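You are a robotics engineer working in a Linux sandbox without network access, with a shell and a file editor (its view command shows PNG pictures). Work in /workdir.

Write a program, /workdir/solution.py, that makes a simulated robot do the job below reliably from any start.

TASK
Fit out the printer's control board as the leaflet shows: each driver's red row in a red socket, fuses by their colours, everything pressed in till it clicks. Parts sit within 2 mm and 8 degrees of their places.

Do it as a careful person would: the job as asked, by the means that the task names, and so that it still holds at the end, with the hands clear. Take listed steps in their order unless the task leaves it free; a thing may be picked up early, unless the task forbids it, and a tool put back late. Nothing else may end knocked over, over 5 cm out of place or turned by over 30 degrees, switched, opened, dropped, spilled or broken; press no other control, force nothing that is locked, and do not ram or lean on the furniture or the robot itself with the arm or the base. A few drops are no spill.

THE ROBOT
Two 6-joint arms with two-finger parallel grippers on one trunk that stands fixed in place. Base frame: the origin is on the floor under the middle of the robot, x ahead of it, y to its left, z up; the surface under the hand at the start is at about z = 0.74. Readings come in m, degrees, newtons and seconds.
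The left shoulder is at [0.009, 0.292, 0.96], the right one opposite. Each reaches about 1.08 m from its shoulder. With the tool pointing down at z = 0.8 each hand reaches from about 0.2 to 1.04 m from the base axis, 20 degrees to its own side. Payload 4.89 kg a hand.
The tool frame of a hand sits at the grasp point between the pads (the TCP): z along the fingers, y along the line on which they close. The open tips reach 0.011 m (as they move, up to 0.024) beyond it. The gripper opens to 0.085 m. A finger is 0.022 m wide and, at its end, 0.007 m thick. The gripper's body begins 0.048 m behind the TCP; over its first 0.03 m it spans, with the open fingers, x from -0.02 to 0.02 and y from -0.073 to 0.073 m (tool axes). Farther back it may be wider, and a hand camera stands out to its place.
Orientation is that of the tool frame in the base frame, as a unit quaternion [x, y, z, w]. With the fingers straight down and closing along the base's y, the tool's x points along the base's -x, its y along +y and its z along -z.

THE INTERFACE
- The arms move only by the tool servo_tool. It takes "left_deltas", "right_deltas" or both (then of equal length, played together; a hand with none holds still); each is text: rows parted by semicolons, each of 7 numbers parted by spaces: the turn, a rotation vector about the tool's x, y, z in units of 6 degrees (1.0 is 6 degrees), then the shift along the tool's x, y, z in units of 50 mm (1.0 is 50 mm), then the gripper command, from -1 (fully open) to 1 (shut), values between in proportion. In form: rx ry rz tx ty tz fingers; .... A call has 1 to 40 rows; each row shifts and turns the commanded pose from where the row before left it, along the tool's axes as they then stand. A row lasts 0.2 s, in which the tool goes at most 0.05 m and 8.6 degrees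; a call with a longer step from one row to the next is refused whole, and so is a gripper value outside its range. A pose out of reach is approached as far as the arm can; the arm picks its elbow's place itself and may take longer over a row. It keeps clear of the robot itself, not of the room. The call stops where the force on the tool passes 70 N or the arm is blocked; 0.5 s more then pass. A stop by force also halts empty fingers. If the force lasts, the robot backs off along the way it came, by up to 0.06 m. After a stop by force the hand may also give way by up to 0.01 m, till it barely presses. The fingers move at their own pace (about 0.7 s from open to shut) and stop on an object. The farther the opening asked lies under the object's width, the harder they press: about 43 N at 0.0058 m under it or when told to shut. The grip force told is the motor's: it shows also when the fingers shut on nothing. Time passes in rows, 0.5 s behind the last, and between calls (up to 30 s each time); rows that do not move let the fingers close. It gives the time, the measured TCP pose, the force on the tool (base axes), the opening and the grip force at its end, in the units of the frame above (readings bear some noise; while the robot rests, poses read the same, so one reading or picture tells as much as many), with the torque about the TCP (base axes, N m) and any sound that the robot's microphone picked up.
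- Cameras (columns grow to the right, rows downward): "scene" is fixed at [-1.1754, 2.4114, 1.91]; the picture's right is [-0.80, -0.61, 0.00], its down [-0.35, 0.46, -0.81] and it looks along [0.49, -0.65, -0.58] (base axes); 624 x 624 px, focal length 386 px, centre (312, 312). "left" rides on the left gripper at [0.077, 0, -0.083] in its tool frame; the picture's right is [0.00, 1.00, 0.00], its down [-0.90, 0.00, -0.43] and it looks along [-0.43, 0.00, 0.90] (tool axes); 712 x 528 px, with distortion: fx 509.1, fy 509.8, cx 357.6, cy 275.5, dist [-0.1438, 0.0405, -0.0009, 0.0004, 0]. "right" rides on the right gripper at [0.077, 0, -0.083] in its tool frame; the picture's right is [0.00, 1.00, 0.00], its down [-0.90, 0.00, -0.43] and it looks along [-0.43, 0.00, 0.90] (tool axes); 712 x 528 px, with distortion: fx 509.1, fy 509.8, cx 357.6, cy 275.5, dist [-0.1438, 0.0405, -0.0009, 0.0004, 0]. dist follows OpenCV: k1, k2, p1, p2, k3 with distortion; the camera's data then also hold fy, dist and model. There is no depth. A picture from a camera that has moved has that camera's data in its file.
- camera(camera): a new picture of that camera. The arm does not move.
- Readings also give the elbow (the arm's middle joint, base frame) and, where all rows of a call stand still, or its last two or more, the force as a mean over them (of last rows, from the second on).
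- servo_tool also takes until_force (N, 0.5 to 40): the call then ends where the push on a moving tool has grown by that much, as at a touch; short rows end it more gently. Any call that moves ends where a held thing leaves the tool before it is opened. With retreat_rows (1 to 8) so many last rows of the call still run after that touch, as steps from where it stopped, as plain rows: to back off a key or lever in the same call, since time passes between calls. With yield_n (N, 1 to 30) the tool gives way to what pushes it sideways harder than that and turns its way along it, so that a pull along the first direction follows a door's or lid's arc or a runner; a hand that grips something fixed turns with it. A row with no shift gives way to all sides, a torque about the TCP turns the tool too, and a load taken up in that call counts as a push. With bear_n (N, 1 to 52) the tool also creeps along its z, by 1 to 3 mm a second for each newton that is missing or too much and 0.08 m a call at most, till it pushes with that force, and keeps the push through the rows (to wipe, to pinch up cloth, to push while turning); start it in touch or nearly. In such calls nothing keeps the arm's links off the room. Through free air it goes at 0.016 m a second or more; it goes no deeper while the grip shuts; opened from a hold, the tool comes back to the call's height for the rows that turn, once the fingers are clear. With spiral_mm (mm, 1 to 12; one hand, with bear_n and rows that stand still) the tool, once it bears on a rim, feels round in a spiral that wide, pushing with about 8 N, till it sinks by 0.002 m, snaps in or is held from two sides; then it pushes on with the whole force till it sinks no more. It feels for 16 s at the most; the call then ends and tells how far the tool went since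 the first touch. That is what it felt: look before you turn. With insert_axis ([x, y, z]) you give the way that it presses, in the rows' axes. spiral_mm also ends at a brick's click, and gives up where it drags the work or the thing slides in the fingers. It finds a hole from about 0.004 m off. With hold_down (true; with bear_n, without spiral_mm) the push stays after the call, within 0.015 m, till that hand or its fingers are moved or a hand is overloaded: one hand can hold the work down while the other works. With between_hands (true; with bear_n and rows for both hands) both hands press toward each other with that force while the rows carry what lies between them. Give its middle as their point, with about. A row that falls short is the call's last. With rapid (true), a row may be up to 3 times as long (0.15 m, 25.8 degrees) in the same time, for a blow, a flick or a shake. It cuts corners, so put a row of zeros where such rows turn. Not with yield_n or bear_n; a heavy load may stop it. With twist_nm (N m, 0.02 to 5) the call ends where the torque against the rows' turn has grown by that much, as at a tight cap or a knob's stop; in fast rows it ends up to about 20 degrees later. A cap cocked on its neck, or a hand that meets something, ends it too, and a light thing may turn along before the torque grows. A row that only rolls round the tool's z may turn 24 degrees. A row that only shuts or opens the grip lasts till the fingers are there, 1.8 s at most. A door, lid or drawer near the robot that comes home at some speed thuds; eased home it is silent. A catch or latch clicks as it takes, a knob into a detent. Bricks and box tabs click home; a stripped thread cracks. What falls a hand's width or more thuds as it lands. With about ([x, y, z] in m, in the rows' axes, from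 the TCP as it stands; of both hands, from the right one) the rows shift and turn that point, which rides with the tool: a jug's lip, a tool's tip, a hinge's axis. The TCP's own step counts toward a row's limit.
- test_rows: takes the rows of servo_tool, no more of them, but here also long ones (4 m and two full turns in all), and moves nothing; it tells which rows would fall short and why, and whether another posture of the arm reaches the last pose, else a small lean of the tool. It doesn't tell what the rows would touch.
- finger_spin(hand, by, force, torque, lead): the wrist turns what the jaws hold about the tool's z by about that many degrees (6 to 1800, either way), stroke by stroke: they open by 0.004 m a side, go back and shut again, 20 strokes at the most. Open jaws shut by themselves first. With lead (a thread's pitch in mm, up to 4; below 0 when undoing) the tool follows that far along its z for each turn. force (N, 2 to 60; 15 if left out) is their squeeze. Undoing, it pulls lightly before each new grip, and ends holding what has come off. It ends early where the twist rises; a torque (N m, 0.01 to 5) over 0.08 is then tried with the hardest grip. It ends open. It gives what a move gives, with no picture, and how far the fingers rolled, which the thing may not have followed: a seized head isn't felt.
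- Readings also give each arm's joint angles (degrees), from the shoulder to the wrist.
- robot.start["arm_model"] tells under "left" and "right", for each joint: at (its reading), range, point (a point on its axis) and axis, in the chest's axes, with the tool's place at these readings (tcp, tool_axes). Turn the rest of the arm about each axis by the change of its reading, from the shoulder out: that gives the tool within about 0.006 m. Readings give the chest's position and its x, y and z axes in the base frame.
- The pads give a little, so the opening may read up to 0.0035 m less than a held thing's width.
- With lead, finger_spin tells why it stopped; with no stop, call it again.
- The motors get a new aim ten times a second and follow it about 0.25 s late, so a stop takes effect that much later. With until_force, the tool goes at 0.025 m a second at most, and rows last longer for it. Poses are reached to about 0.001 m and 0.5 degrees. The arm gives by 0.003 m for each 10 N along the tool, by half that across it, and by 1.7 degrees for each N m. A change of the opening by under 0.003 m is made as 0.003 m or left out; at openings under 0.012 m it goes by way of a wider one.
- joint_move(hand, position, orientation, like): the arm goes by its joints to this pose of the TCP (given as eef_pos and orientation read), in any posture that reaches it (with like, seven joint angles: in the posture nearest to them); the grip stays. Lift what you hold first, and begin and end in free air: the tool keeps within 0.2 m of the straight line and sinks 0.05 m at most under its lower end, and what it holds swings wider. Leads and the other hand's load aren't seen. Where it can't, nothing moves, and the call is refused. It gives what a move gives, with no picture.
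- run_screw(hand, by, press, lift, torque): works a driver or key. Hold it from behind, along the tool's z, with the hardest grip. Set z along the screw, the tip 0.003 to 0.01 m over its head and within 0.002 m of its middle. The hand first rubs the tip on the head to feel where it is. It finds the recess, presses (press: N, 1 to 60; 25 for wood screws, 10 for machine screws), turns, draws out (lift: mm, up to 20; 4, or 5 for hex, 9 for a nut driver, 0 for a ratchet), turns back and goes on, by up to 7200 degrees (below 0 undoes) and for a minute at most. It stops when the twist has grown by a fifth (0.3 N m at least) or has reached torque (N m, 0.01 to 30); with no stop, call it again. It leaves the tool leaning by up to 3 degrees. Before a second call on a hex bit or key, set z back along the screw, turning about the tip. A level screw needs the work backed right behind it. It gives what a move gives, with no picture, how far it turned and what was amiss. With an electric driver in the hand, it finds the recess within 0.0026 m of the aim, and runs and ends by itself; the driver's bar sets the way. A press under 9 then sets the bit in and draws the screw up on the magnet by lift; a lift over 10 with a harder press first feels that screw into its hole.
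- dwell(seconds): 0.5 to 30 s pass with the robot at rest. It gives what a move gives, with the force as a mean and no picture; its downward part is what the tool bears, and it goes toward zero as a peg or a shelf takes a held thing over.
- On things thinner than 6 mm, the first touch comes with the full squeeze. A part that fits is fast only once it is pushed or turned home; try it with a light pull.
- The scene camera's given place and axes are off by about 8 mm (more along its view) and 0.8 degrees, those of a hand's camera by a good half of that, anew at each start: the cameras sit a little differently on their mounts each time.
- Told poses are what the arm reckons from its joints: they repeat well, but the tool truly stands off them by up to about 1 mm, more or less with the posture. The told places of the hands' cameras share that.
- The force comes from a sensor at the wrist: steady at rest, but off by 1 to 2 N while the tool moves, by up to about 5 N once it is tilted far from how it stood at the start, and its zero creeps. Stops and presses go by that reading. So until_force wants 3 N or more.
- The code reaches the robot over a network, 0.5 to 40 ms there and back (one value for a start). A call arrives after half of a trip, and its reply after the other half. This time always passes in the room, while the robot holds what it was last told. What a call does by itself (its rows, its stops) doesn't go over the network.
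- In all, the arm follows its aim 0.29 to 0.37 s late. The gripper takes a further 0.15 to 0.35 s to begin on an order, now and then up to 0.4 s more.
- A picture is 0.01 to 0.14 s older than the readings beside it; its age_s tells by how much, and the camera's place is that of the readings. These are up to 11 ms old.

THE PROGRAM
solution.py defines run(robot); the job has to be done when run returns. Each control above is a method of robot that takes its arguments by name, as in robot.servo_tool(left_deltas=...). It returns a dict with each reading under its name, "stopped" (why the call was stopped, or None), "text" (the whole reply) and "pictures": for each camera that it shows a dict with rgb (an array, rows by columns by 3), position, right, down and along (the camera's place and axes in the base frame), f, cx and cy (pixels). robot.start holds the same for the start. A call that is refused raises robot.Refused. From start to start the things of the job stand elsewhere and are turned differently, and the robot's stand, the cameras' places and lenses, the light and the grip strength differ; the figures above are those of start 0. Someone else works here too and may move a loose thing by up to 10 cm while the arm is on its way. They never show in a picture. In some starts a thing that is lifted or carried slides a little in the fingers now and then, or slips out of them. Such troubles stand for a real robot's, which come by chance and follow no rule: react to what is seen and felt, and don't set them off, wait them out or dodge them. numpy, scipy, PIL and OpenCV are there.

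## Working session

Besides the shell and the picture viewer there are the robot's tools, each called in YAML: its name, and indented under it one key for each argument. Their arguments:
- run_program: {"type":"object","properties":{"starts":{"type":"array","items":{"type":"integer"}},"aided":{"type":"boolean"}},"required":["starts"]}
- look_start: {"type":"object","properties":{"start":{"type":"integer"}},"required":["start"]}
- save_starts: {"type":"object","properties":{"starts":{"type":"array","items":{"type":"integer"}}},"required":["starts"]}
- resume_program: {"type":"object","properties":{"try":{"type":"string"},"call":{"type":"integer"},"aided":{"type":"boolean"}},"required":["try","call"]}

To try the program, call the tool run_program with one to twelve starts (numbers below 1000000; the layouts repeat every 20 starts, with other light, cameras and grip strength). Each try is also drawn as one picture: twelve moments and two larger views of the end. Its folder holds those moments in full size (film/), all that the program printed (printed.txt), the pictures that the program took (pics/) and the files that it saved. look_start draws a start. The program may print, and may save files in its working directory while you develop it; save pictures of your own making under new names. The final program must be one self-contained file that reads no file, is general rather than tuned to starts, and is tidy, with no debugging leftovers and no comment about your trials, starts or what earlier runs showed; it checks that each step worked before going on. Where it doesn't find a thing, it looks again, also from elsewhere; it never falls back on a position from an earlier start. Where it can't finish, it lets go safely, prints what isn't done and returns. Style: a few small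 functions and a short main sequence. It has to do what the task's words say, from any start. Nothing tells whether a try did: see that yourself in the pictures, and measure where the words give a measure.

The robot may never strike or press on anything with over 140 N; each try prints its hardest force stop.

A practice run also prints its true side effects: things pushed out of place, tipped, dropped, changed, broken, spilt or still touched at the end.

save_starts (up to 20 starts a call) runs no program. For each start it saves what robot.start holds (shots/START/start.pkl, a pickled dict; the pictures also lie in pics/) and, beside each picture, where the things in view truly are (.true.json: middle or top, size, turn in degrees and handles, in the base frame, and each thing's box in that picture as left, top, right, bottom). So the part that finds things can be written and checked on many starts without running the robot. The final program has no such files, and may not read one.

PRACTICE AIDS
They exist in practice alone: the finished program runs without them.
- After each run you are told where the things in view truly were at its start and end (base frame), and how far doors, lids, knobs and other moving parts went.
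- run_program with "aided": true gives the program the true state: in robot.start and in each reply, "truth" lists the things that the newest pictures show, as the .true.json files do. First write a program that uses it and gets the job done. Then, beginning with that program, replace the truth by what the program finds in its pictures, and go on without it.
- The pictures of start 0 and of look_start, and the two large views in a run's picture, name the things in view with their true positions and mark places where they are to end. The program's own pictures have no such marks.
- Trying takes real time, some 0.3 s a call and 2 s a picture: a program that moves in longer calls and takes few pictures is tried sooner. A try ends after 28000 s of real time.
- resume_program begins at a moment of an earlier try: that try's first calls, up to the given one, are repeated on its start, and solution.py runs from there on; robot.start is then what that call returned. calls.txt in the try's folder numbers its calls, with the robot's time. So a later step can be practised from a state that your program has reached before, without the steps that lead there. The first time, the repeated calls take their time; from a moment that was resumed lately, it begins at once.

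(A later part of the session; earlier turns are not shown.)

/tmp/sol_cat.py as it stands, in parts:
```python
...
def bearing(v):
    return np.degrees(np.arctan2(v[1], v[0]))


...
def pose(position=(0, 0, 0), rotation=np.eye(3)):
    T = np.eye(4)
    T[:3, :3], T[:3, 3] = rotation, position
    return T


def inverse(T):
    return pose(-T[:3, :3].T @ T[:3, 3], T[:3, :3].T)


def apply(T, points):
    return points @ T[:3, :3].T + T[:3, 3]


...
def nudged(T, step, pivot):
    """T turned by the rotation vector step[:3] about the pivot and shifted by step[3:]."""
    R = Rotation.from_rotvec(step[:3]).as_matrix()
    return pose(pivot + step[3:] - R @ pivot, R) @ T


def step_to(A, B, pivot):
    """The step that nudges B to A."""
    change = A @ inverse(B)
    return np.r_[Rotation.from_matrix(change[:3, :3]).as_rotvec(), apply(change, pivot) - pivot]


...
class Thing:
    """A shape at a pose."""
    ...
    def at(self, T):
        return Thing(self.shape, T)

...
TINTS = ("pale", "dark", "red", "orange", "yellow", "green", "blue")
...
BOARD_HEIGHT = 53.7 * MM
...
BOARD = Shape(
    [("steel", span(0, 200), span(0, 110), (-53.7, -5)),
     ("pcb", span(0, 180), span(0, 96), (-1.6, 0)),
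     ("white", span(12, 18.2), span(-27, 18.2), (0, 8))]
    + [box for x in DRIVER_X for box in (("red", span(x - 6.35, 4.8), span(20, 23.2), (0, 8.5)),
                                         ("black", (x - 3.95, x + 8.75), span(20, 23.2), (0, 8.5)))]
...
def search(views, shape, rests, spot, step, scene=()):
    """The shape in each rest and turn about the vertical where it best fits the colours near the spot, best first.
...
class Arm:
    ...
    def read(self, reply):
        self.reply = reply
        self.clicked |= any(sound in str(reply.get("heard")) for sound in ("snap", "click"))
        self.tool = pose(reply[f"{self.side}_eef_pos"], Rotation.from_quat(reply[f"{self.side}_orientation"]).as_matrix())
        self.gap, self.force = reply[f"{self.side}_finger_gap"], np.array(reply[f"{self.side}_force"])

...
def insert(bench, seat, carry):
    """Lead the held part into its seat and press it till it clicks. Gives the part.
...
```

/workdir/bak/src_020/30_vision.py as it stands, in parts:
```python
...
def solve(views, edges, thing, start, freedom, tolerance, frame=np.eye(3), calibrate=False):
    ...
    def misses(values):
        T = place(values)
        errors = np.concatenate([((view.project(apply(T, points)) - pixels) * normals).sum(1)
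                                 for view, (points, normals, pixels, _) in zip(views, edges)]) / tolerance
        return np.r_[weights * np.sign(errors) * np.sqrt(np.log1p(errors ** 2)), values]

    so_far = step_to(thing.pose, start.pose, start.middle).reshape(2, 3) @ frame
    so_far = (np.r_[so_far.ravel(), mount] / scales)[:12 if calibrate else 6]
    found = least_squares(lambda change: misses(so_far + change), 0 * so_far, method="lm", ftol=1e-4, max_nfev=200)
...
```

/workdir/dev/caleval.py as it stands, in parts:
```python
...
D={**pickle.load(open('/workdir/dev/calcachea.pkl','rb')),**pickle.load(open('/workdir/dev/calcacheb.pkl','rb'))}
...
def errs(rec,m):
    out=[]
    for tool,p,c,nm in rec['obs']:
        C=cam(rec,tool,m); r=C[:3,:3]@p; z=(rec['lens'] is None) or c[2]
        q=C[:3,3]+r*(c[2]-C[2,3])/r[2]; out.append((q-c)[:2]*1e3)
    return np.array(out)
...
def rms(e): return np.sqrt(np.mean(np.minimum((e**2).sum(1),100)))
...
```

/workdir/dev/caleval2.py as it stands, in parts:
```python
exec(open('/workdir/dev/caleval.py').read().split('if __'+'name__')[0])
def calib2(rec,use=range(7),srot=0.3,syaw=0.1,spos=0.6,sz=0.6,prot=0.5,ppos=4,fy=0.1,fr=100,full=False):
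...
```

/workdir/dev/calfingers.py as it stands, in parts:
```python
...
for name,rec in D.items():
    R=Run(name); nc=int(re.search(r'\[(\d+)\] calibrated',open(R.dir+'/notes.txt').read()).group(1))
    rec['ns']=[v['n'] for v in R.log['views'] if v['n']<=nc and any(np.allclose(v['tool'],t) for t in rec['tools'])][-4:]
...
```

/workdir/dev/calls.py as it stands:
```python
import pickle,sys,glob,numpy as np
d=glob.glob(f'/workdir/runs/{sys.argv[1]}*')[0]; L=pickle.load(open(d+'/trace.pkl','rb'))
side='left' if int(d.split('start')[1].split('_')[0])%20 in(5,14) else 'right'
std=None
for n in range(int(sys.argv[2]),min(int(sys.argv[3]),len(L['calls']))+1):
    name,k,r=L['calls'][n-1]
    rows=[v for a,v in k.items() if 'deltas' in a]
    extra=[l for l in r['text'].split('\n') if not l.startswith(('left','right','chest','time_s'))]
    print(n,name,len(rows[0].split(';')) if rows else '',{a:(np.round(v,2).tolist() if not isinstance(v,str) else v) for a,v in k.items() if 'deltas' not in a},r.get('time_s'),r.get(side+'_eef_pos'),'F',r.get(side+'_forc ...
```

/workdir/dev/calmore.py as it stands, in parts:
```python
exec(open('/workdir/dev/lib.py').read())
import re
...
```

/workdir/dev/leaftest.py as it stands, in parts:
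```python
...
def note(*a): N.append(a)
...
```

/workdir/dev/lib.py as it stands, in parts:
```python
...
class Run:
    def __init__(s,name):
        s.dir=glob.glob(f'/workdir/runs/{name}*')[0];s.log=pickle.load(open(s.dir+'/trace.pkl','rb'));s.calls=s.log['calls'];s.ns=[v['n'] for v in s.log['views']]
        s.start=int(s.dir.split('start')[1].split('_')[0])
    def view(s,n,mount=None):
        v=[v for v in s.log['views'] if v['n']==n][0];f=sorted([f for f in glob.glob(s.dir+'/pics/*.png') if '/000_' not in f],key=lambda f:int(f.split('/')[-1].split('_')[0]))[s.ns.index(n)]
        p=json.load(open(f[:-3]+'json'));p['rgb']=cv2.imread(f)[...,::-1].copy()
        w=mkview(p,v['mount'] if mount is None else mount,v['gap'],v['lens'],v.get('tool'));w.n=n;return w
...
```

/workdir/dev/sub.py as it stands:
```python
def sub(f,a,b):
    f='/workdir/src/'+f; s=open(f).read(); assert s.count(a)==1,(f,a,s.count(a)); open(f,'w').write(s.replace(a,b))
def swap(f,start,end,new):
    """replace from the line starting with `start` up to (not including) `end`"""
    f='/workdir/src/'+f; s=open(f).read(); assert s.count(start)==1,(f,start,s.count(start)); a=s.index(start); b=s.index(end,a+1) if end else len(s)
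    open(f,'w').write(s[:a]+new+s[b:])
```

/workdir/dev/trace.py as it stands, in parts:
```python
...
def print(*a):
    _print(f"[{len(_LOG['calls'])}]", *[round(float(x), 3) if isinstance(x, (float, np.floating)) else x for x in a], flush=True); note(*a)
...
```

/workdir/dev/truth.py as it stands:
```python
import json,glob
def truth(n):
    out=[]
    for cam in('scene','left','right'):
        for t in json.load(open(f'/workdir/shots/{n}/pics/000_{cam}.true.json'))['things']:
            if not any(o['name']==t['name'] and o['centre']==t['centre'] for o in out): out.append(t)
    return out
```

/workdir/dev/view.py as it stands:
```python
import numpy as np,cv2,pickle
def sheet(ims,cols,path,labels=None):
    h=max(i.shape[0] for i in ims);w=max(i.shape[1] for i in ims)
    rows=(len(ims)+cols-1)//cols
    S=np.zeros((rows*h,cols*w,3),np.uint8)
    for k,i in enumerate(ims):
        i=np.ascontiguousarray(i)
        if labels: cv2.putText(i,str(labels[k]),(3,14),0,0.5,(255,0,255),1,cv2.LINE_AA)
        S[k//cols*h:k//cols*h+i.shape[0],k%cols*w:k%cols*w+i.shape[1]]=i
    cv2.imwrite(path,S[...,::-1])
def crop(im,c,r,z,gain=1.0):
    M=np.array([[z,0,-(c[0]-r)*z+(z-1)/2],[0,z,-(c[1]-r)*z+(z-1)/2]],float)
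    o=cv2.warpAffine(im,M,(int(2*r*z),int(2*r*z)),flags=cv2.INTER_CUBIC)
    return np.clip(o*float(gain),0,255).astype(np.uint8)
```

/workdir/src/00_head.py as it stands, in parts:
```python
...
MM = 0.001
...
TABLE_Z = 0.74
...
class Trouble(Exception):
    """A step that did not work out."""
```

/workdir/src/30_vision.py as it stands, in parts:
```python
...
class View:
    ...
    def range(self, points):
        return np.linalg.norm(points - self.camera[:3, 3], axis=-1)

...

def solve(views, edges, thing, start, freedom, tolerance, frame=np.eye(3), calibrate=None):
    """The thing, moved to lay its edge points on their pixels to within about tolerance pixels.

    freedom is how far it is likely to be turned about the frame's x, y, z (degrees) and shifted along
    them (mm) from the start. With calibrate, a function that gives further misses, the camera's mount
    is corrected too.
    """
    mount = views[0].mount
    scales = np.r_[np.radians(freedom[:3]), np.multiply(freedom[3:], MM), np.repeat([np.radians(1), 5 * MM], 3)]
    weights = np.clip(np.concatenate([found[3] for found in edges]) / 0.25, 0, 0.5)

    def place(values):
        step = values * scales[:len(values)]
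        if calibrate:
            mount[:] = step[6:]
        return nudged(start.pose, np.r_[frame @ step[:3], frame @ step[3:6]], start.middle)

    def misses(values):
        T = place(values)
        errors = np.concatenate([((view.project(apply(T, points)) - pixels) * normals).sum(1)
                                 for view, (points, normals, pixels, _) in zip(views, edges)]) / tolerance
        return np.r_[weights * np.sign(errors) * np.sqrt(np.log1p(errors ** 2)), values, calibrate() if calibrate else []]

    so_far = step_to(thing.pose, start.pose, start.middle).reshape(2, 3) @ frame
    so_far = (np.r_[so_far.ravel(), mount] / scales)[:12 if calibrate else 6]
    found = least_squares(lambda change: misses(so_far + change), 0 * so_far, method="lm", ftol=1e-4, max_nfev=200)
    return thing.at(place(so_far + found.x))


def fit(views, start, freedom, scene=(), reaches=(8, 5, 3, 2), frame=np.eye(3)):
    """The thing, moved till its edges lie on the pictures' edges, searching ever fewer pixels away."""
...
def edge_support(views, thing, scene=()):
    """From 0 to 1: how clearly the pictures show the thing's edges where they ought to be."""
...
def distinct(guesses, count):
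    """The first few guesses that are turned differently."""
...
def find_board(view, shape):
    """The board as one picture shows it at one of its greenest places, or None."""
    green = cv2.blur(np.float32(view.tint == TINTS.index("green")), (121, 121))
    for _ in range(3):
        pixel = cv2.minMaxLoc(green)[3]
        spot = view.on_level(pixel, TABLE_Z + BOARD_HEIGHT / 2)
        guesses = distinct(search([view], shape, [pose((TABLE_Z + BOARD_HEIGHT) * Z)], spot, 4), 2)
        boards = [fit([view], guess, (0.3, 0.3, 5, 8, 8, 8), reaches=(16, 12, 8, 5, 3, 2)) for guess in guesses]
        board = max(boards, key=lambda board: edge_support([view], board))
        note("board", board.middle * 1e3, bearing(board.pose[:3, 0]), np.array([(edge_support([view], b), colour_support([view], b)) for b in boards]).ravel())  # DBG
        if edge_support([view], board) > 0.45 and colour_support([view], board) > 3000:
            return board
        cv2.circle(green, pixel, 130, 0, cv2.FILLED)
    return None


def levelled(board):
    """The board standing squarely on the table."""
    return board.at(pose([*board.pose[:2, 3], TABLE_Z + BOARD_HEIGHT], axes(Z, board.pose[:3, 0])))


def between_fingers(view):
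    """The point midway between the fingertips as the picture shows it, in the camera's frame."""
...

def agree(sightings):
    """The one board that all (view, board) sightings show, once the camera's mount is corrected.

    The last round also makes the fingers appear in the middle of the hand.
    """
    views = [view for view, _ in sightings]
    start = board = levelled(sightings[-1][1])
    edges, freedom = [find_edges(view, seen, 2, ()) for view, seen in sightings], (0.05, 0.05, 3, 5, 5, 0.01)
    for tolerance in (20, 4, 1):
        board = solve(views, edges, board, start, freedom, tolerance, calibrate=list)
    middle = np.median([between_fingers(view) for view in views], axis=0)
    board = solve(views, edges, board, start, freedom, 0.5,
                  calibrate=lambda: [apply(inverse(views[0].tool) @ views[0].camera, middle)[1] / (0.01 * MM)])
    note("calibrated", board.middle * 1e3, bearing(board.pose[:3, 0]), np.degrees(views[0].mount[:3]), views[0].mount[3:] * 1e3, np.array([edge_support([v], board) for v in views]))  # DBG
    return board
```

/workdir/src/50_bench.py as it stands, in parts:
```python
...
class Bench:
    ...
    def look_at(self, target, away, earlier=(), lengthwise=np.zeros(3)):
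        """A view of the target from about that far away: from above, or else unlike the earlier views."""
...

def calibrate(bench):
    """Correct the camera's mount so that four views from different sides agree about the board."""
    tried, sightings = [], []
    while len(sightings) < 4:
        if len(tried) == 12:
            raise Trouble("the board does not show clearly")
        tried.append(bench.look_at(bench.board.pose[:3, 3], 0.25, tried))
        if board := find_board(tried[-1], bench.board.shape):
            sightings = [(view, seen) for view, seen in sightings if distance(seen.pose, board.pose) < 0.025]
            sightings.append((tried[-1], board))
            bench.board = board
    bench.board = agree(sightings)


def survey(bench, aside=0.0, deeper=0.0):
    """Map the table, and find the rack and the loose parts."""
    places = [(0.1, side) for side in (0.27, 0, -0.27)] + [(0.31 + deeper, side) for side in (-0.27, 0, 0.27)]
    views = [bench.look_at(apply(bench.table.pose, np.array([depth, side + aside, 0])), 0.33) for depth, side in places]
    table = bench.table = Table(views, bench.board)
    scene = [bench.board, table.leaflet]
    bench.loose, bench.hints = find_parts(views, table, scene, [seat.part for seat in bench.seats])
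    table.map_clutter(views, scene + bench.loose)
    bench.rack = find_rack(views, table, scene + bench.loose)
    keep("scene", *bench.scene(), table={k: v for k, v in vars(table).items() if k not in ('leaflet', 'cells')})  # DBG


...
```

View /workdir/v/t.png

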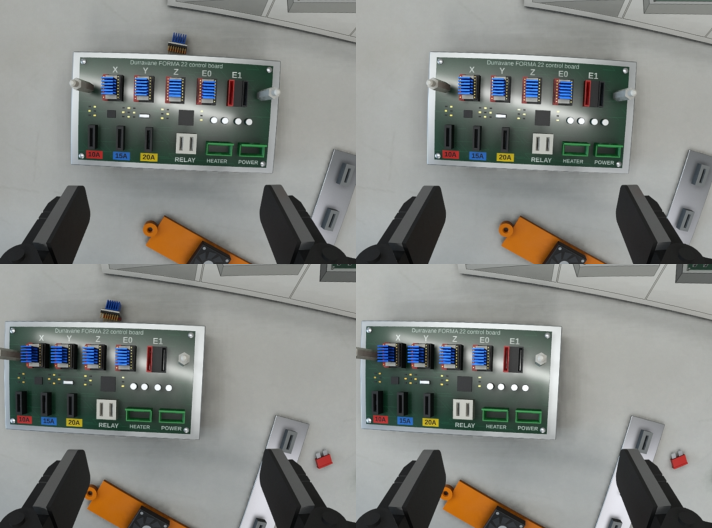

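```bash
cd /workdir && cat > /tmp/t.py <<'E'
exec(open('/workdir/dev/lib.py').read())
import re,os
for d in sorted(glob.glob('/workdir/runs/0[234][0-9]_*')):
    if not os.path.exists(d+'/trace.pkl') or not os.path.exists(d+'/notes.txt') or 'start74' in d: continue
    R=None
    for l in open(d+'/notes.txt'):
        if '] stray' in l and 'None' not in l:
            try:
                R=R or Run(os.path.basename(d)); n=int(l[1:l.index(']')]); c=np.array(re.search(r'\[([^\]]+)\] tilt',l).group(1).split(),float)
                t=min([t for k in (n-1,n-2) for t in R.calls[k][2].get('truth',[])],key=lambda t:np.linalg.norm(np.array(t['centre'])*1e3-c))
                print(os.path.basename(d),n,l.split(']')[2].split('[')[0],'err',np.round(c-np.array(t['centre'])*1e3,1),t['name'][:8],t['tilt'],t['centre'][2])
            except Exception as e: print('?',l[:80])
E
python3 /tmp/t.py; cat dev/askew.py | head -30
```

```text
028_start32 780  1.093 blue fuse  err [-0.1 -0.8 -2.9] blue fus 120 0.8
028_start32 1143  0.728 plug  err [0.2 0.6 0.3] terminal 21 0.808
029_start24 357  1.013 driver  err [-0.5 -0.2  1. ] stepper  58 0.805
029_start26 251  1.185 driver  err [ 0.7 -0.6  2. ] stepper  90 0.806
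031_start17 823  0.591 plug  err [ 1.1 -0.7 -5.6] terminal 1 0.811
031_start17 895  0.895 plug  err [ 0.4 -0.   0.8] terminal 22 0.808
034_start12 209  0.983 driver  err [-0.9  1.6  1.9] stepper  0 0.808
034_start12 501  0.982 driver  err [-1.   0.2  0.7] stepper  0 0.808
034_start12 989  1.101 red fuse  err [-0.2  0.4  0.2] red fuse 1 0.811
034_start12 1155  0.964 yellow fuse  err [-0.5  1.6  0.8] yellow f 0 0.811
034_start12 1263  0.971 relay  err [-0.1  0.7 -0. ] relay 40 0.814
034_start12 1413  0.911 plug  err [-0.1 -0.1  1.3] terminal 14 0.811
034_start12 1547  0.994 plug  err [-0.3  0.6  1.8] terminal 26 0.81
034_start12 1665  0.978 fan mount  err [-0.1  0.6  1.4] fan moun 0 0.834
034_start13 159  0.874 driver  err [ 0.5 -0.5  1.8] stepper  0 0.808
034_start13 444  0.868 driver  err [ 0.7 -0.7  0.2] stepper  0 0.808
034_start13 627  0.941 red fuse  err [0.9 0.3 1.4] red fuse 1 0.81
034_start13 776  0.939 yellow fuse  err [-0.   0.5  1.7] yellow f 1 0.81
034_start13 882  0.829 relay  err [-0.3 -0.2  2. ] relay 34 0.813
034_start13 1036  0.515 plug  err [  2.1  -3.6 -10.8] terminal 18 0.81
034_start13 1088  0.571 plug  err [ 1.2 -2.5 -6. ] terminal 29 0.809
035_start13 154  0.913 driver  err [ 0.6 -0.6  1. ] stepper  0 0.808
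035_start13 421  0.931 driver  err [0.  0.1 0.7] stepper  0 0.808
035_start13 611  1.0 red fuse  err [ 0.9 -0.   0.7] red fuse 0 0.81
035_start13 763  0.962 yellow fuse  err [0.1 0.3 1.1] yellow f 2 0.81
035_start13 868  0.866 relay  err [-0.   0.6 -0.3] relay 32 0.814
035_start13 1023  0.933 plug  err [-0.4  0.1  1.1] terminal 21 0.81
035_start13 1149  0.933 plug  err [0.5 1.1 1.3] terminal 0 0.81
035_start15 135  1.029 driver  err [0.5 0.3 1.4] stepper  0 0.808
035_start15 382  1.01 driver  err [-0.3  0.4  0.9] stepper  0 0.808
035_start15 454  0.677 driver  err [-3.4 -8.6 16.9] stepper  102 0.747
035_start15 622  1.035 red fuse  err [0.1 0.7 0.5] red fuse 0 0.81
035_start15 622  1.03 red fuse  err [0.2 0.7 0.5] red fuse 0 0.81
035_start15 793  1.025 yellow fuse  err [0.1 0.2 0.7] yellow f 1 0.811
035_start15 956  0.622 relay  err [  2.7   0.1 -11.5] relay 8 0.816
035_start15 1117  0.925 plug  err [-1.5  0.5  1.4] terminal 10 0.811
035_start15 1266  0.971 plug  err [0.2 0.3 0.8] terminal 28 0.811
035_start15 1409  1.038 plug  err [-0.2 -0.2  0.4] terminal 21 0.811
035_start16 143  1.004 driver  err [0.7 0.  1.1] stepper  0 0.808
035_start16 422  0.954 driver  err [-0.3 -0.5  1.2] stepper  0 0.808
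038_start13 89  0.991 fan mount  err [0.  0.3 0.6] fan moun 0 0.834
039_start36 906  0.67 plug  err [0.7 2.4 1.4] terminal 1 0.811
039_start36 956  0.708 plug  err [0.1 2.7 0.5] terminal 4 0.811
039_start36 1006  0.696 plug  err [-0.4  2.2  1.2] terminal 7 0.81
039_start36 1080  0.658 plug  err [0.7 2.9 1.5] terminal 1 0.811
039_start36 1154  0.711 plug  err [-0.   2.5  0.5] terminal 2 0.811
039_start36 1223  0.656 plug  err [0.9 2.  1.2] terminal 1 0.811
040_start46 445  0.616 red fuse  err [ 10.1 -42.3  -1.2] stepper  0 0.807
040_start46 489  0.754 red fuse  err [  5.4 -35.9   7.9] stepper  0 0.807
040_start46 532  0.607 red fuse  err [  8.8 -40.9  -1. ] stepper  0 0.807
040_start46 578  0.794 red fuse  err [ -3.4 -37.5   2.2] stepper  0 0.807
040_start46 622  0.805 red fuse  err [ -4.  -35.6   5.4] stepper  0 0.807
040_start46 663  0.78 red fuse  err [ -3.1 -38.2   1.2] stepper  0 0.807
040_start46 704  0.8 red fuse  err [ -3.7 -37.    2.2] stepper  0 0.807
040_start46 748  0.783 red fuse  err [ -4.2 -35.1   7.5] stepper  0 0.807
042_start53 528  1.031 driver  err [ 1.2 -0.4  1.3] stepper  0 0.808
043_start54 801  0.931 fan mount  err [ 0.6 -0.1  2.7] fan moun 0 0.833
043_start54 851  0.921 fan mount  err [ 0.6 -0.1  2.5] fan moun 0 0.833
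043_start54 901  0.947 fan mount  err [ 0.7 -0.1  2.8] fan moun 0 0.833
043_start54 947  1.005 fan mount  err [ 0.1 -0.2  1.2] fan moun 0 0.833
exec(open('dev/lib.py').read())
by={p.name:p for p in PARTS}
C=pickle.load(open('dev/onboard.pkl','rb')); out=[]
for k,(run,name,ns0,ns1,t,b) in enumerate(C):
    if k%2!=int(sys.argv[1]): continue
    R=Run(run); board=Thing(Shape(b[1]),b[2]); V=[R.view(n) for n in ns1]; t0=time.time(); part=by[name]
    for v,n in zip(V,ns0): v.changed=changes(v,board,R.view(n),board)
    S=[s for s in spots(V[0],part,board.pose[2,3]+0.012) if board.clearance(s[None] - 0.02 * Z, 1) < part.radius / 2]
    spot=min(S,key=lambda s:np.linalg.norm(s-t['centre']),default=None)
    if spot is None: print(k,name,'no spot'); continue
    sc,th=askew(V,part,spot,[board]); V2=[R.view(n) for n in ns1[:2]]; sc2,th2=settle(V2,[th],(5,5,5,2,2,2),[board])
    print(k,name,len(S),'%.2f %.2f'%(sc,sc2),th2 and round(distance(th.pose,th2.pose)*1e3,1))
    out.append((k,name,b[1],inverse(board.pose)@th.pose))
pickle.dump(out,open(f'/tmp/a{sys.argv[1]}.pkl','wb'))
```

```bash
cd /workdir && grep -v -E "steer|refit|aligned|hint|part |leaflet|rack|\] board" runs/043_start54/notes.txt | cut -c1-210 | awk -F'[][]' '$2>=735'; python3 dev/calls.py 043_start54 760 766 | cut -c1-260
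```

```text
[738] raw 1.137 fan mount [638.38 445.13 748.96] tilt 0.3 xz 0.00 yz -0.00 yaw 118.3 low 1.5
[738] inspect 1.137 fan mount [638.38 445.13 747.49] tilt 0.3 xz 0.00 yz -0.00 yaw 118.3 low 0.0 [ 1.02  0.77 -0.64]
[738] plan 0.724 40.0 0.267 0.052 fan mount [730.34 569.62 834.13] tilt 0.1 xz 0.00 yz 0.00 yaw -41.6 low 86.8
[740] lower [-0.1  -0.47  0.63] [ 0.1 -0.2  0.9] None
[742] closed 40.0 40.0 [ 0.1 -0.3  0.9] [-0.1  -0.47  0.73] 51.1
[743] load [-0.2  0.7  1.3]
[747] sight held [0.85 0.84 0.61] [-0.06 -0.03  0.11] 0.377 board [-0.27  0.18  0.15] 794.0 -0.065 0.565
[748] lower [ 0.17 -0.32  1.42] [ 0.6 -0.5  0. ] None
[750] sight held [0.03 0.01 0.03] [ 0.03 -0.04 -0.02] 0.365 board [ 0.09 -0.22 -0.12] 793.8 -0.032 0.541
[753] lower [ 0.  -0.1 12. ] [-0.7  0.   1.8] stopped in row 4 (left hand): the force on the tool changed by as much as was as
[753] rim [ 5.84 -0.31  6.52] [ 0.2  -0.14 -0.08] [-0.7  0.   1.8] 40.0 None [([0.734, 0.564, 0.841], 138.0, 0)]
[756] sight held [ 0.04 -0.02  0.04] [ 0.03 -0.03 -0.01] 0.359 board [0.08 0.07 0.04] 793.9 0.014 0.556
[763] lower [-0.1  0.2  8.3] [ 1.5  3.3 -0.6] stopped in row 4 (left hand): the force on the tool changed by as much as was as
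[763] touch [-0.38  0.31 -0.35] [ 0.23  0.   -0.08] [ 1.5  3.3 -0.6] 40.0 None [([0.73, 0.569, 0.834], 138.0, 0)]
[764] fan mount: it is not in the fingers
[801] stray [651.3  500.38 805.82] 0 None
[801] stray [731.8  571.   805.82] 0.931 fan mount [730.62 568.85 835.67] tilt 0.8 xz -0.00 yz -0.01 yaw 138.2 low 88.1
[801] == checkpoint fan mount
[801] offset [-0.62 -0.15  1.54] 0.755
[805] lower [1.25 1.12 0.61] [ 0.3 -0.2  1.5] None
[806] press 8 [731.8 569.8 864.6] [-0.6 -0.8  6.9] None [-1.2 -1. ] -inf
[807] press 16 [731.8 569.8 864.5] [-3.1 -1.4 17.2] None [-1.42 -1.15] -inf
[808] press 24 [731.7 569.7 864.5] [-0.1  0.1 24.8] None [-2.17 -1.35] -inf
[809] press 32 [731.7 569.7 864.5] [-1.9 -0.9 32.6] None [-2.27 -1.28] -inf
[810] press 40 [731.7 569.7 864.4] [-0.2 -1.6 40.2] None [-2.82 -1.45] -inf
[811] press 46 [731.6 569.7 864.4] [-1.4 -2.3 46.2] None [-2.85 -1.8 ] -inf
[812] press 52 [731.6 569.6 864.4] [-1.9 -0.5 52.3] None [-3.27 -2.23] -inf
[813] press 52 [731.6 569.6 864.4] [-1.8 -0.5 52.4] None [-3.82 -2.3 ] -inf
[814] fan mount: it does not click
[851] stray [651.2  500.73 805.46] 0 None
[851] stray [731.88 570.95 805.46] 0.921 fan mount [730.65 568.91 835.49] tilt 0.8 xz 0.00 yz -0.01 yaw 138.2 low 87.8
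[851] == checkpoint fan mount
[851] offset [-0.71 -0.15  1.72] 0.736
[855] lower [1.61 0.87 0.69] [ 0.2 -1.1  1. ] stopped in row 10 (left hand): the force on the tool changed by as much as was a
[856] press 8 [732.2 569.7 864.6] [-1.6 -1.4  8.6] None [-1.6 -0.9] -inf
[857] press 16 [732.2 569.7 864.5] [-3.2 -2.1 16.9] None [-2.05 -0.98] -inf
[858] press 24 [732.1 569.6 864.5] [-0.5 -0.7 24.3] None [-2.8  -1.13] -inf
[859] press 32 [732.1 569.6 864.5] [-2.1 -1.2 32.4] None [-2.97 -1.03] -inf
[860] press 40 [732.  569.6 864.4] [-0.7 -2.6 39.7] None [-3.45 -1.05] -inf
[861] press 46 [732.  569.6 864.4] [-1.9 -2.8 45.9] None [-3.67 -1.43] -inf
[862] press 52 [732.  569.5 864.4] [-2.2 -1.  51.9] None [-4.2  -1.75] -inf
[863] press 52 [731.9 569.5 864.4] [ 0.6 -1.7 51.4] None [-4.7  -1.73] -inf
[864] fan mount: it does not click
[901] stray [651.32 500.74 805.88] 0 None
[901] stray [731.97 570.97 805.88] 0.947 fan mount [730.71 568.9  835.81] tilt 0.6 xz 0.00 yz 0.01 yaw -41.7 low 88.2
[901] == checkpoint fan mount
[901] offset [0.58 0.14 1.62] 0.574
[901] plan 0.722 40.0 0.61 0.037 fan mount [730.23 569.24 834.19] tilt 0.0 xz 0.00 yz 0.00 yaw -41.8 low 86.9
[903] lower [ 1.05  1.06 -0.29] [ 0.1 -0.1  0.3] None
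[905] closed 40.0 40.0 [-1.  -4.7  1. ] [ 0.05  0.06 -0.09] 50.8
[906] load [ 0.3  0.9 12.2]
[910] fan mount: it does not come free
[947] stray [653.62 498.97 805.97] 0 None
[947] stray [732.86 574.17 805.97] 1.005 fan mount [732.1  571.84 834.16] tilt 0.8 xz -0.00 yz 0.01 yaw -42.1 low 86.4
[947] == checkpoint fan mount
[947] offset [-0.04  0.03 -0.1 ] 0.762
[956] confirm 0.979 [-0.01  0.05 -0.22]
[957] All parts have clicked into their seats.
[957] cpu 606.519
760 servo_tool 2 {} 1647.9 [0.7301, 0.569, 0.8658] F [1.2, 2.5, 3.3] gap 0.04 50.7 [] []
761 servo_tool 2 {} 1649.0 [0.73, 0.5694, 0.8653] F [0.6, 3.1, 1.4] gap 0.04 50.8 [] []
762 servo_tool 2 {} 1650.1 [0.73, 0.5691, 0.8655] F [-1.1, 5.4, 1.1] gap 0.04 50.5 [] []
763 servo_tool 11 {'until_force': 5} 1651.5 [0.73, 0.5691, 0.8621] F [1.5, 3.3, -0.6] gap 0.04 51.1 ['stopped in row 4 (left hand): the force on the tool changed by as much as was asked; the commanded pose now li'] []
764 servo_tool 4 {'bear_n': 8, 'insert_axis': [0.0, 0.0, 1.0]} 1652.5 [0.7297, 0.5662, 0.8645] F [0.9, -0.6, 1.0] gap 0.0 40.9 ['heard: snap', 'stopped in row 3 (left hand): the held thing left the tool; the commanded pose is now the measured one'] ['heard']
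765 servo_tool 5 {} 1654.2 [0.7303, 0.5663, 0.8772] F [0.4, -0.7, -0.1] gap 0.0 41.2 [] []
766 servo_tool 9 {} 1657.6 [0.749, 0.5229, 0.9824] F [-0.5, -1.0, -0.7] gap 0.0853 0.0 [] []
```

```bash
cd /workdir && cat dev/sub.py; cat src/00_head.py; cat > /tmp/e.py <<'E'
exec(open('/workdir/dev/sub.py').read())
# solve without calibration
sub('30_vision.py','''def solve(views, edges, thing, start, freedom, tolerance, frame=np.eye(3), calibrate=None):
    """The thing, moved to lay its edge points on their pixels to within about tolerance pixels.

    freedom is how far it is likely to be turned about the frame's x, y, z (degrees) and shifted along
    them (mm) from the start. With calibrate, a function that gives further misses, the camera's mount
    is corrected too.
    """
    mount = views[0].mount
    scales = np.r_[np.radians(freedom[:3]), np.multiply(freedom[3:], MM), np.repeat([np.radians(1), 5 * MM], 3)]
''','''def solve(views, edges, thing, start, freedom, tolerance, frame):
    """The thing, moved to lay its edge points on their pixels to within about tolerance pixels.

    freedom is how far it is likely to be turned about the frame's x, y, z (degrees) and shifted along
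    them (mm) from the start.
    """
    scales = freedom * DEGREES_MM
''')
sub('30_vision.py','''        step = values * scales[:len(values)]
        if calibrate:
            mount[:] = step[6:]
        return nudged(start.pose, np.r_[frame @ step[:3], frame @ step[3:6]], start.middle)
''','''        step = values * scales
        return nudged(start.pose, np.r_[frame @ step[:3], frame @ step[3:]], start.middle)
''')
sub('30_vision.py',''', values, calibrate() if calibrate else []]

    so_far = step_to(thing.pose, start.pose, start.middle).reshape(2, 3) @ frame
    so_far = (np.r_[so_far.ravel(), mount] / scales)[:12 if calibrate else 6]
''',''', values]

    so_far = (step_to(thing.pose, start.pose, start.middle).reshape(2, 3) @ frame).ravel() / scales
''')
sub('30_vision.py','''        guesses = distinct(search([view], shape, [pose((TABLE_Z + BOARD_HEIGHT) * Z)], spot, 4), 2)
        boards = [fit([view], guess, (0.3, 0.3, 5, 8, 8, 8), reaches=(16, 12, 8, 5, 3, 2)) for guess in guesses]
''','''        spot = search([view], shape, rests, spot, 8)[0].middle
        guesses = distinct(search([view], shape, rests, spot, 4), 2)
        boards = [fit([view], guess, (0.3, 0.3, 5, 8, 8, 8), reaches=(16, 12, 8, 5, 3, 2)) for guess in guesses]
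''')
sub('30_vision.py','''    green = cv2.blur(np.float32(view.tint == TINTS.index("green")), (121, 121))
''','''    green = cv2.blur(np.float32(view.tint == TINTS.index("green")), (121, 121))
    rests = [pose((TABLE_Z + BOARD_HEIGHT) * Z)]
''')
s=open('/workdir/src/30_vision.py').read()
s=s[:s.index('def agree(')]+'''def agree(sightings):
    """The one board that all (view, board in the camera's frame) sightings show once the mount is corrected, or None.

    The arm errs a little in each view. The second round also makes the fingers appear in the middle of the hand.
    """
    first, mount = sightings[0][0], sightings[0][0].mount
    start = levelled(Thing(BOARD, first.camera @ sightings[0][1]))

    def place(values):
        mount[:] = values[:6] * (0.5, 0.5, 0.5, 4, 4, 4) * DEGREES_MM
        return nudged(start.pose, np.r_[0, 0, values[6:], 0] * DEGREES_MM, start.middle)

    def misses(values, fingers):
        T = place(values)
        steps = [step_to(view.camera @ seen, T, T[:3, 3]) / DEGREES_MM for view, seen in sightings]
        aside = apply(inverse(first.tool) @ first.camera, fingers)[:, 1] / (0.1 * MM)
        return np.r_[np.ravel(steps / np.array([0.5, 0.5, 0.1, 0.6, 0.6, 0.6])), values[:6], aside]

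    found = least_squares(misses, np.zeros(9), args=[np.zeros((0, 3))])
    note("misses", np.abs(found.fun).max())  # DBG
    if np.abs(found.fun).max() > 4.5:
        mount[:] = 0
        return None
    place(found.x)
    fingers = np.median([between_fingers(view) for view, _ in sightings], axis=0, keepdims=True)
    board = start.at(place(least_squares(misses, found.x, args=[fingers]).x))
    note("calibrated", board.middle * 1e3, bearing(board.pose[:3, 0]), np.degrees(mount[:3]), mount[3:] * 1e3, np.array([edge_support([v], board) for v, _ in sightings]))  # DBG
    return board


'''
open('/workdir/src/30_vision.py','w').write(s)
swap('50_bench.py','def calibrate(bench):','def survey(','''def calibrate(bench):
    """Correct the camera's mount so that four views from different sides agree about the board."""
    tried, sightings = [], []
    for _ in range(12):
        tried.append(bench.look_at(bench.board.pose[:3, 3], 0.25, tried))
        if board := find_board(tried[-1], BOARD):
            bench.board = board
            sightings.insert(0, (tried[-1], inverse(tried[-1].camera) @ board.pose))
            for others in combinations(sightings[1:], 3):
                if board := agree([sightings[0], *others]):
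                    bench.board = board
                    return
    raise Trouble("the board does not show clearly")


''')
E
python3 /tmp/e.py; tail -c 300 bak/src_043/30_vision.py | cat -A | tail -4
```

```text
def sub(f,a,b):
    f='/workdir/src/'+f; s=open(f).read(); assert s.count(a)==1,(f,a,s.count(a)); open(f,'w').write(s.replace(a,b))
def swap(f,start,end,new):
    """replace from the line starting with `start` up to (not including) `end`"""
    f='/workdir/src/'+f; s=open(f).read(); assert s.count(start)==1,(f,start,s.count(start)); a=s.index(start); b=s.index(end,a+1) if end else len(s)
    open(f,'w').write(s[:a]+new+s[b:])
"""Fit out the printer's control board: drivers, fuses, relay, terminal plugs, fan mount.

One arm does the work. Its camera is calibrated on the board, and every thing is found by fitting a
box model to pictures. Lying parts go by way of a free spot near the table's edge, where the hand
has room to tilt and take them by their top end. Poses are 4x4 matrices, in metres, in the base frame.
"""
from contextlib import suppress
from copy import copy
from dataclasses import dataclass, replace
from functools import cache, cached_property, lru_cache
from itertools import product

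import cv2
import numpy as np
from scipy.ndimage import maximum_filter1d
from scipy.optimize import least_squares
from scipy.spatial.distance import cdist
from scipy.spatial.transform import Rotation

MM = 0.001
X, Y, Z = np.eye(3)
TABLE_Z = 0.74
SAFE_Z = TABLE_Z + 0.108


class Trouble(Exception):
    """A step that did not work out."""


calibrate=lambda: [apply(inverse(views[0].tool) @ views[0].camera, middle)[1] / (0.01 * MM)])$
    note("calibrated", board.middle * 1e3, bearing(board.pose[:3, 0]), np.degrees(views[0].mount[:3]), views[0].mount[3:] * 1e3, np.array([edge_support([v], board) for v in views]))  # DBG$
    return board$
```

```bash
cd /workdir && cat > /tmp/e.py <<'E'
exec(open('/workdir/dev/sub.py').read())
sub('00_head.py','from itertools import product','from itertools import combinations, product')
sub('00_head.py','X, Y, Z = np.eye(3)\n','DEGREES_MM = np.repeat([np.radians(1), MM], 3)\nX, Y, Z = np.eye(3)\n')
s=open('/workdir/src/30_vision.py').read().rstrip('\n')+'\n'
print(repr(open('/workdir/bak/src_043/30_vision.py').read()[-30:]),repr(open('/workdir/src/35_table.py').read()[:20]))
E
python3 /tmp/e.py; cat dev/mk.sh; cat > dev/caltest.py <<'E'
exec(open('/workdir/dev/caleval.py').read().split('if __'+'name__')[0])
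import re
for k,(name,rec) in enumerate(D.items()):
    if k%2!=int(sys.argv[1]): continue
    R=Run(name); nc=rec['ns'][-1]; nl=int(re.search(r'\[(\d+)\] leaflet',open(R.dir+'/notes.txt').read()).group(1))
    mount=np.zeros(6); S=[]; done=None; sup=[]; t0=time.process_time()
    for n in [n for n in R.ns if nl<n<=nc]:
        v=R.view(n,mount)
        if b:=find_board(v,BOARD):
            sup.append(round(float(edge_support([v],b)),2))
            S.insert(0,(v,inverse(v.camera)@b.pose))
            for o in combinations(S[1:],3):
                if done:=agree([S[0],*o]): break
        if done: break
    print(name,sup,'FAILED' if not done else 'old %.1f new %.1f'%(rms(errs(rec,rec['used'])),rms(errs(rec,mount))),np.degrees(mount[:3]),'%.0fs'%(time.process_time()-t0),flush=True)
E
(OMP_NUM_THREADS=1 python3 dev/caltest.py 0 > /tmp/a.txt 2>&1 &) ; OMP_NUM_THREADS=1 python3 dev/caltest.py 1 > /tmp/b.txt 2>&1; sleep 12; cat /tmp/a.txt /tmp/b.txt | sort
```

```text
'ws]))  # DBG\n    return board\n' '# ------------------'
#!/bin/bash
# mk.sh [experiment.py] | mk.sh -r RUN CALL 'seat indices (python expr, optional)'
cd /workdir
if [ "$1" = "-r" ]; then
python3 - "$2" "$3" "${4:-None}" > /tmp/exp.py <<'P'
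import sys,pickle,glob,base64,zlib
S=pickle.load(open(glob.glob(f'/workdir/runs/{sys.argv[1]}*')[0]+'/trace.pkl','rb'))['states'][int(sys.argv[2])]
print(f'''def run(robot):
    import base64, zlib
    S = pickle.loads(zlib.decompress(base64.b64decode({base64.b64encode(zlib.compress(pickle.dumps(S)))!r})))
    bench = restore(robot, S); bench.seats = [SEATS[k] for k in {sys.argv[3]} or range(S["seat"], 12)]
    fit_all(bench)''')
P
set -- /tmp/exp.py
fi
cat src/[0-9]*.py $EXTRA $1 dev/trace.py > solution.py
python3 -c "import ast;ast.parse(open('solution.py').read())"
                                          ^^^^^^^^^^^^^^^^^^^^^^^^^^^^^^^^^^^^^^^^^^^^^^^^^^^^^^^^^^^^^^^^^^^^^
                                          ^^^^^^^^^^^^^^^^^^^^^^^^^^^^^^^^^^^^^^^^^^^^^^^^^^^^^^^^^^^^^^^^^^^^^
    R=Run(name); nc=rec['ns'][-1]; nl=int(re.search(r'\[(\d+)\] leaflet',open(R.dir+'/notes.txt').read()).group(1))
    R=Run(name); nc=rec['ns'][-1]; nl=int(re.search(r'\[(\d+)\] leaflet',open(R.dir+'/notes.txt').read()).group(1))
  File "/workdir/dev/caltest.py", line 5, in <module>
  File "/workdir/dev/caltest.py", line 5, in <module>
AttributeError: 'NoneType' object has no attribute 'group'
AttributeError: 'NoneType' object has no attribute 'group'
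Traceback (most recent call last):
Traceback (most recent call last):
```

```bash
cd /workdir && python3 - <<'E'
f='/workdir/src/30_vision.py'; s=open(f).read().rstrip('\n')+'\n'; open(f,'w').write(s)
f='/workdir/dev/caltest.py'; s=open(f).read()
s=s.replace("nl=int(re.search(r'\\[(\\d+)\\] leaflet',open(R.dir+'/notes.txt').read()).group(1))","bs=sorted({int(x) for x in re.findall(r'\\[(\\d+)\\] board',open(R.dir+'/notes.txt').read())}); nl=[b for b in bs if b>10][0]-1")
open(f,'w').write(s)
E
cat dev/final.sh; (OMP_NUM_THREADS=1 python3 dev/caltest.py 0 > /tmp/a.txt 2>&1 &) ; OMP_NUM_THREADS=1 python3 dev/caltest.py 1 > /tmp/b.txt 2>&1; sleep 12; cat /tmp/a.txt /tmp/b.txt | sort
```

```text
#!/bin/bash
# the final file: src without the debugging lines
cd /workdir
cat src/[0-9]*.py | grep -v '# DBG$' > ${1:-solution.py}
python3 -c "import ast,sys;ast.parse(open('${1:-solution.py}').read())"
035_start13 [0.58, 0.63, 0.58, 0.63] old 1.1 new 0.9 [-0.17  0.14  0.04] 10s
035_start15 [0.63, 0.64, 0.66, 0.65] old 0.7 new 0.7 [-0.21 -0.47 -0.4 ] 10s
035_start16 [0.62, 0.61, 0.63, 0.6] old 1.1 new 1.2 [-0.39  0.13 -0.07] 9s
039_start20 [0.65, 0.61, 0.62, 0.68] old 0.8 new 1.0 [-0.09 -0.09  0.45] 10s
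039_start22 [0.63, 0.63, 0.57, 0.65] old 1.4 new 1.5 [-0.2   0.26 -0.26] 9s
039_start27 [0.55, 0.57, 0.61, 0.64] old 1.0 new 1.0 [-0.03  0.01  0.02] 9s
039_start29 [0.57, 0.59, 0.61, 0.65] old 1.2 new 1.2 [-0.06  0.22  0.14] 9s
039_start36 [0.69, 0.62, 0.63, 0.55] old 2.6 new 1.1 [ 0.13  0.06 -0.13] 9s
039_start38 [0.65, 0.66, 0.63, 0.63] old 0.6 new 0.6 [-0.11 -0.26  0.05] 9s
040_start41 [0.54, 0.6, 0.63, 0.66] old 0.9 new 0.9 [ 0.27 -0.03 -0.11] 8s
040_start43 [0.66, 0.64, 0.62, 0.66] old 2.0 new 1.1 [-0.01  0.5  -0.05] 7s
040_start44 [0.62, 0.63, 0.56, 0.57] old 1.3 new 1.0 [ 0.22  0.04 -0.35] 7s
040_start45 [0.59, 0.64, 0.64, 0.61] old 1.1 new 1.0 [0.06 0.25 0.33] 7s
040_start46 [0.61, 0.63, 0.67, 0.64] old 1.6 new 1.6 [-0.46 -0.26 -0.01] 7s
040_start48 [0.6, 0.61, 0.65, 0.62] old 1.9 new 1.4 [-0.15  0.05 -0.25] 7s
040_start50 [0.62, 0.62, 0.65, 0.59] old 1.0 new 1.1 [ 0.04 -0.03 -0.04] 7s
040_start51 [0.68, 0.65, 0.64, 0.64] old 1.4 new 1.2 [0.07 0.03 0.04] 7s
042_start52 [0.64, 0.64, 0.68, 0.64] old 1.7 new 1.6 [ 0.11 -0.33  0.07] 7s
042_start53 [0.6, 0.65, 0.63, 0.65] old 1.7 new 0.8 [-0.36  0.14 -0.23] 9s
042_start54 [0.63, 0.64, 0.72, 0.67] old 1.2 new 0.8 [ 0.1  -0.12  0.19] 9s
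042_start55 [0.64, 0.6, 0.63, 0.59] old 3.0 new 2.6 [ 0.05 -0.04 -0.27] 9s
042_start57 [0.6, 0.63, 0.57, 0.57] old 0.8 new 0.9 [-0.13 -0.01  0.2 ] 10s
042_start59 [0.64, 0.63, 0.62, 0.59] old 0.9 new 0.8 [-0.21  0.18 -0.01] 10s
042_start60 [0.68, 0.64, 0.71, 0.67] old 1.5 new 0.9 [ 0.12 -0.18 -0.01] 12s
042_start62 [0.66, 0.65, 0.63, 0.67] old 1.1 new 0.9 [-0.23 -0.05  0.23] 10s
042_start66 [0.69, 0.7, 0.54, 0.66] old 1.4 new 0.9 [-0.12  0.07  0.02] 10s
042_start67 [0.6, 0.61, 0.65, 0.66] old 1.1 new 0.9 [ 0.03 -0.46 -0.08] 10s
043_start54 [0.63, 0.64, 0.54, 0.69] old 0.9 new 0.9 [ 0.16 -0.19  0.07] 10s
043_start56 [0.68, 0.63, 0.65, 0.58] old 1.0 new 1.0 [ 0.25  0.47 -0.11] 9s
043_start58 [0.61, 0.56, 0.55, 0.7] old 0.9 new 1.1 [-0.3  -0.04  0.02] 9s
043_start61 [0.57, 0.57, 0.61, 0.62] old 0.7 new 1.0 [0.22 0.22 0.34] 9s
043_start63 [0.62, 0.51, 0.65, 0.63] old 0.8 new 1.1 [-0.09  0.15 -0.03] 9s
043_start64 [0.63, 0.63, 0.59, 0.57] old 1.2 new 1.3 [-0.22  0.53 -0.18] 9s
043_start65 [0.62, 0.62, 0.6, 0.68] old 1.5 new 1.2 [ 0.16 -0.07 -0.03] 9s
043_start68 [0.65, 0.5, 0.62, 0.63] old 2.2 new 2.2 [-0.04  0.13  0.4 ] 9s
043_start69 [0.6, 0.59, 0.63, 0.63] old 1.5 new 0.9 [-0.22 -0.21 -0.07] 9s
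043_start74 [0.6, 0.59, 0.7, 0.62, 0.61, 0.6] old 4.2 new 1.0 [0.21 0.28 0.32] 14s
```

```bash
cd /workdir && cat > /tmp/t.py <<'E'
exec(open('/workdir/dev/caleval2.py').read().split('if __'+'name__')[0])
for name in ('042_start55','043_start68','040_start46','042_start52'):
    rec=D[name]; e=errs(rec,calib2(rec,range(4),srot=.5)); print(name,e.mean(0),e.std(0))
    if name in('042_start55','043_start68'):
        print(' '.join(f"{o[3][:3]}({x[0]:.1f},{x[1]:.1f})" for o,x in zip(rec['obs'],e)))
E
python3 /tmp/t.py
```

```text
042_start55 [-0.04  2.33] [0.9  0.65]
dri(0.1,2.0) dri(-0.7,2.4) dri(-0.1,2.6) dri(-1.5,2.9) dri(-1.3,2.2) yel(0.3,2.3) red(1.1,3.3) rel(0.2,1.3) blu(0.6,2.6) plu(0.7,2.4) yel(-1.0,1.5) red(0.2,2.6) rel(-1.2,1.0) blu(-0.5,2.4) plu(0.5,2.6) plu(2.0,2.5) dri(-1.0,3.0) blu(1.2,1.1) dri(-0.3,3.4) dri(-0.0,2.4)
043_start68 [-0.85 -0.43] [1.42 1.32]
dri(-0.8,-0.3) blu(-0.8,-0.7) dri(-0.3,-0.2) dri(-0.5,-0.1) plu(-0.1,-0.8) blu(-1.3,0.3) yel(0.3,-0.6) plu(-0.7,-0.8) red(-0.1,-0.6) rel(-6.6,4.8) plu(-0.9,-0.9) yel(-0.1,-1.2) plu(-0.6,-1.3) red(-0.6,-0.8) dri(-1.0,-0.3) dri(-0.4,-1.2) dri(-0.1,-1.1) dri(-0.7,-1.8) dri(-1.0,-0.4)
040_start46 [0.82 1.34] [0.66 0.49]
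042_start52 [-0.86 -0.78] [0.79 0.68]
```

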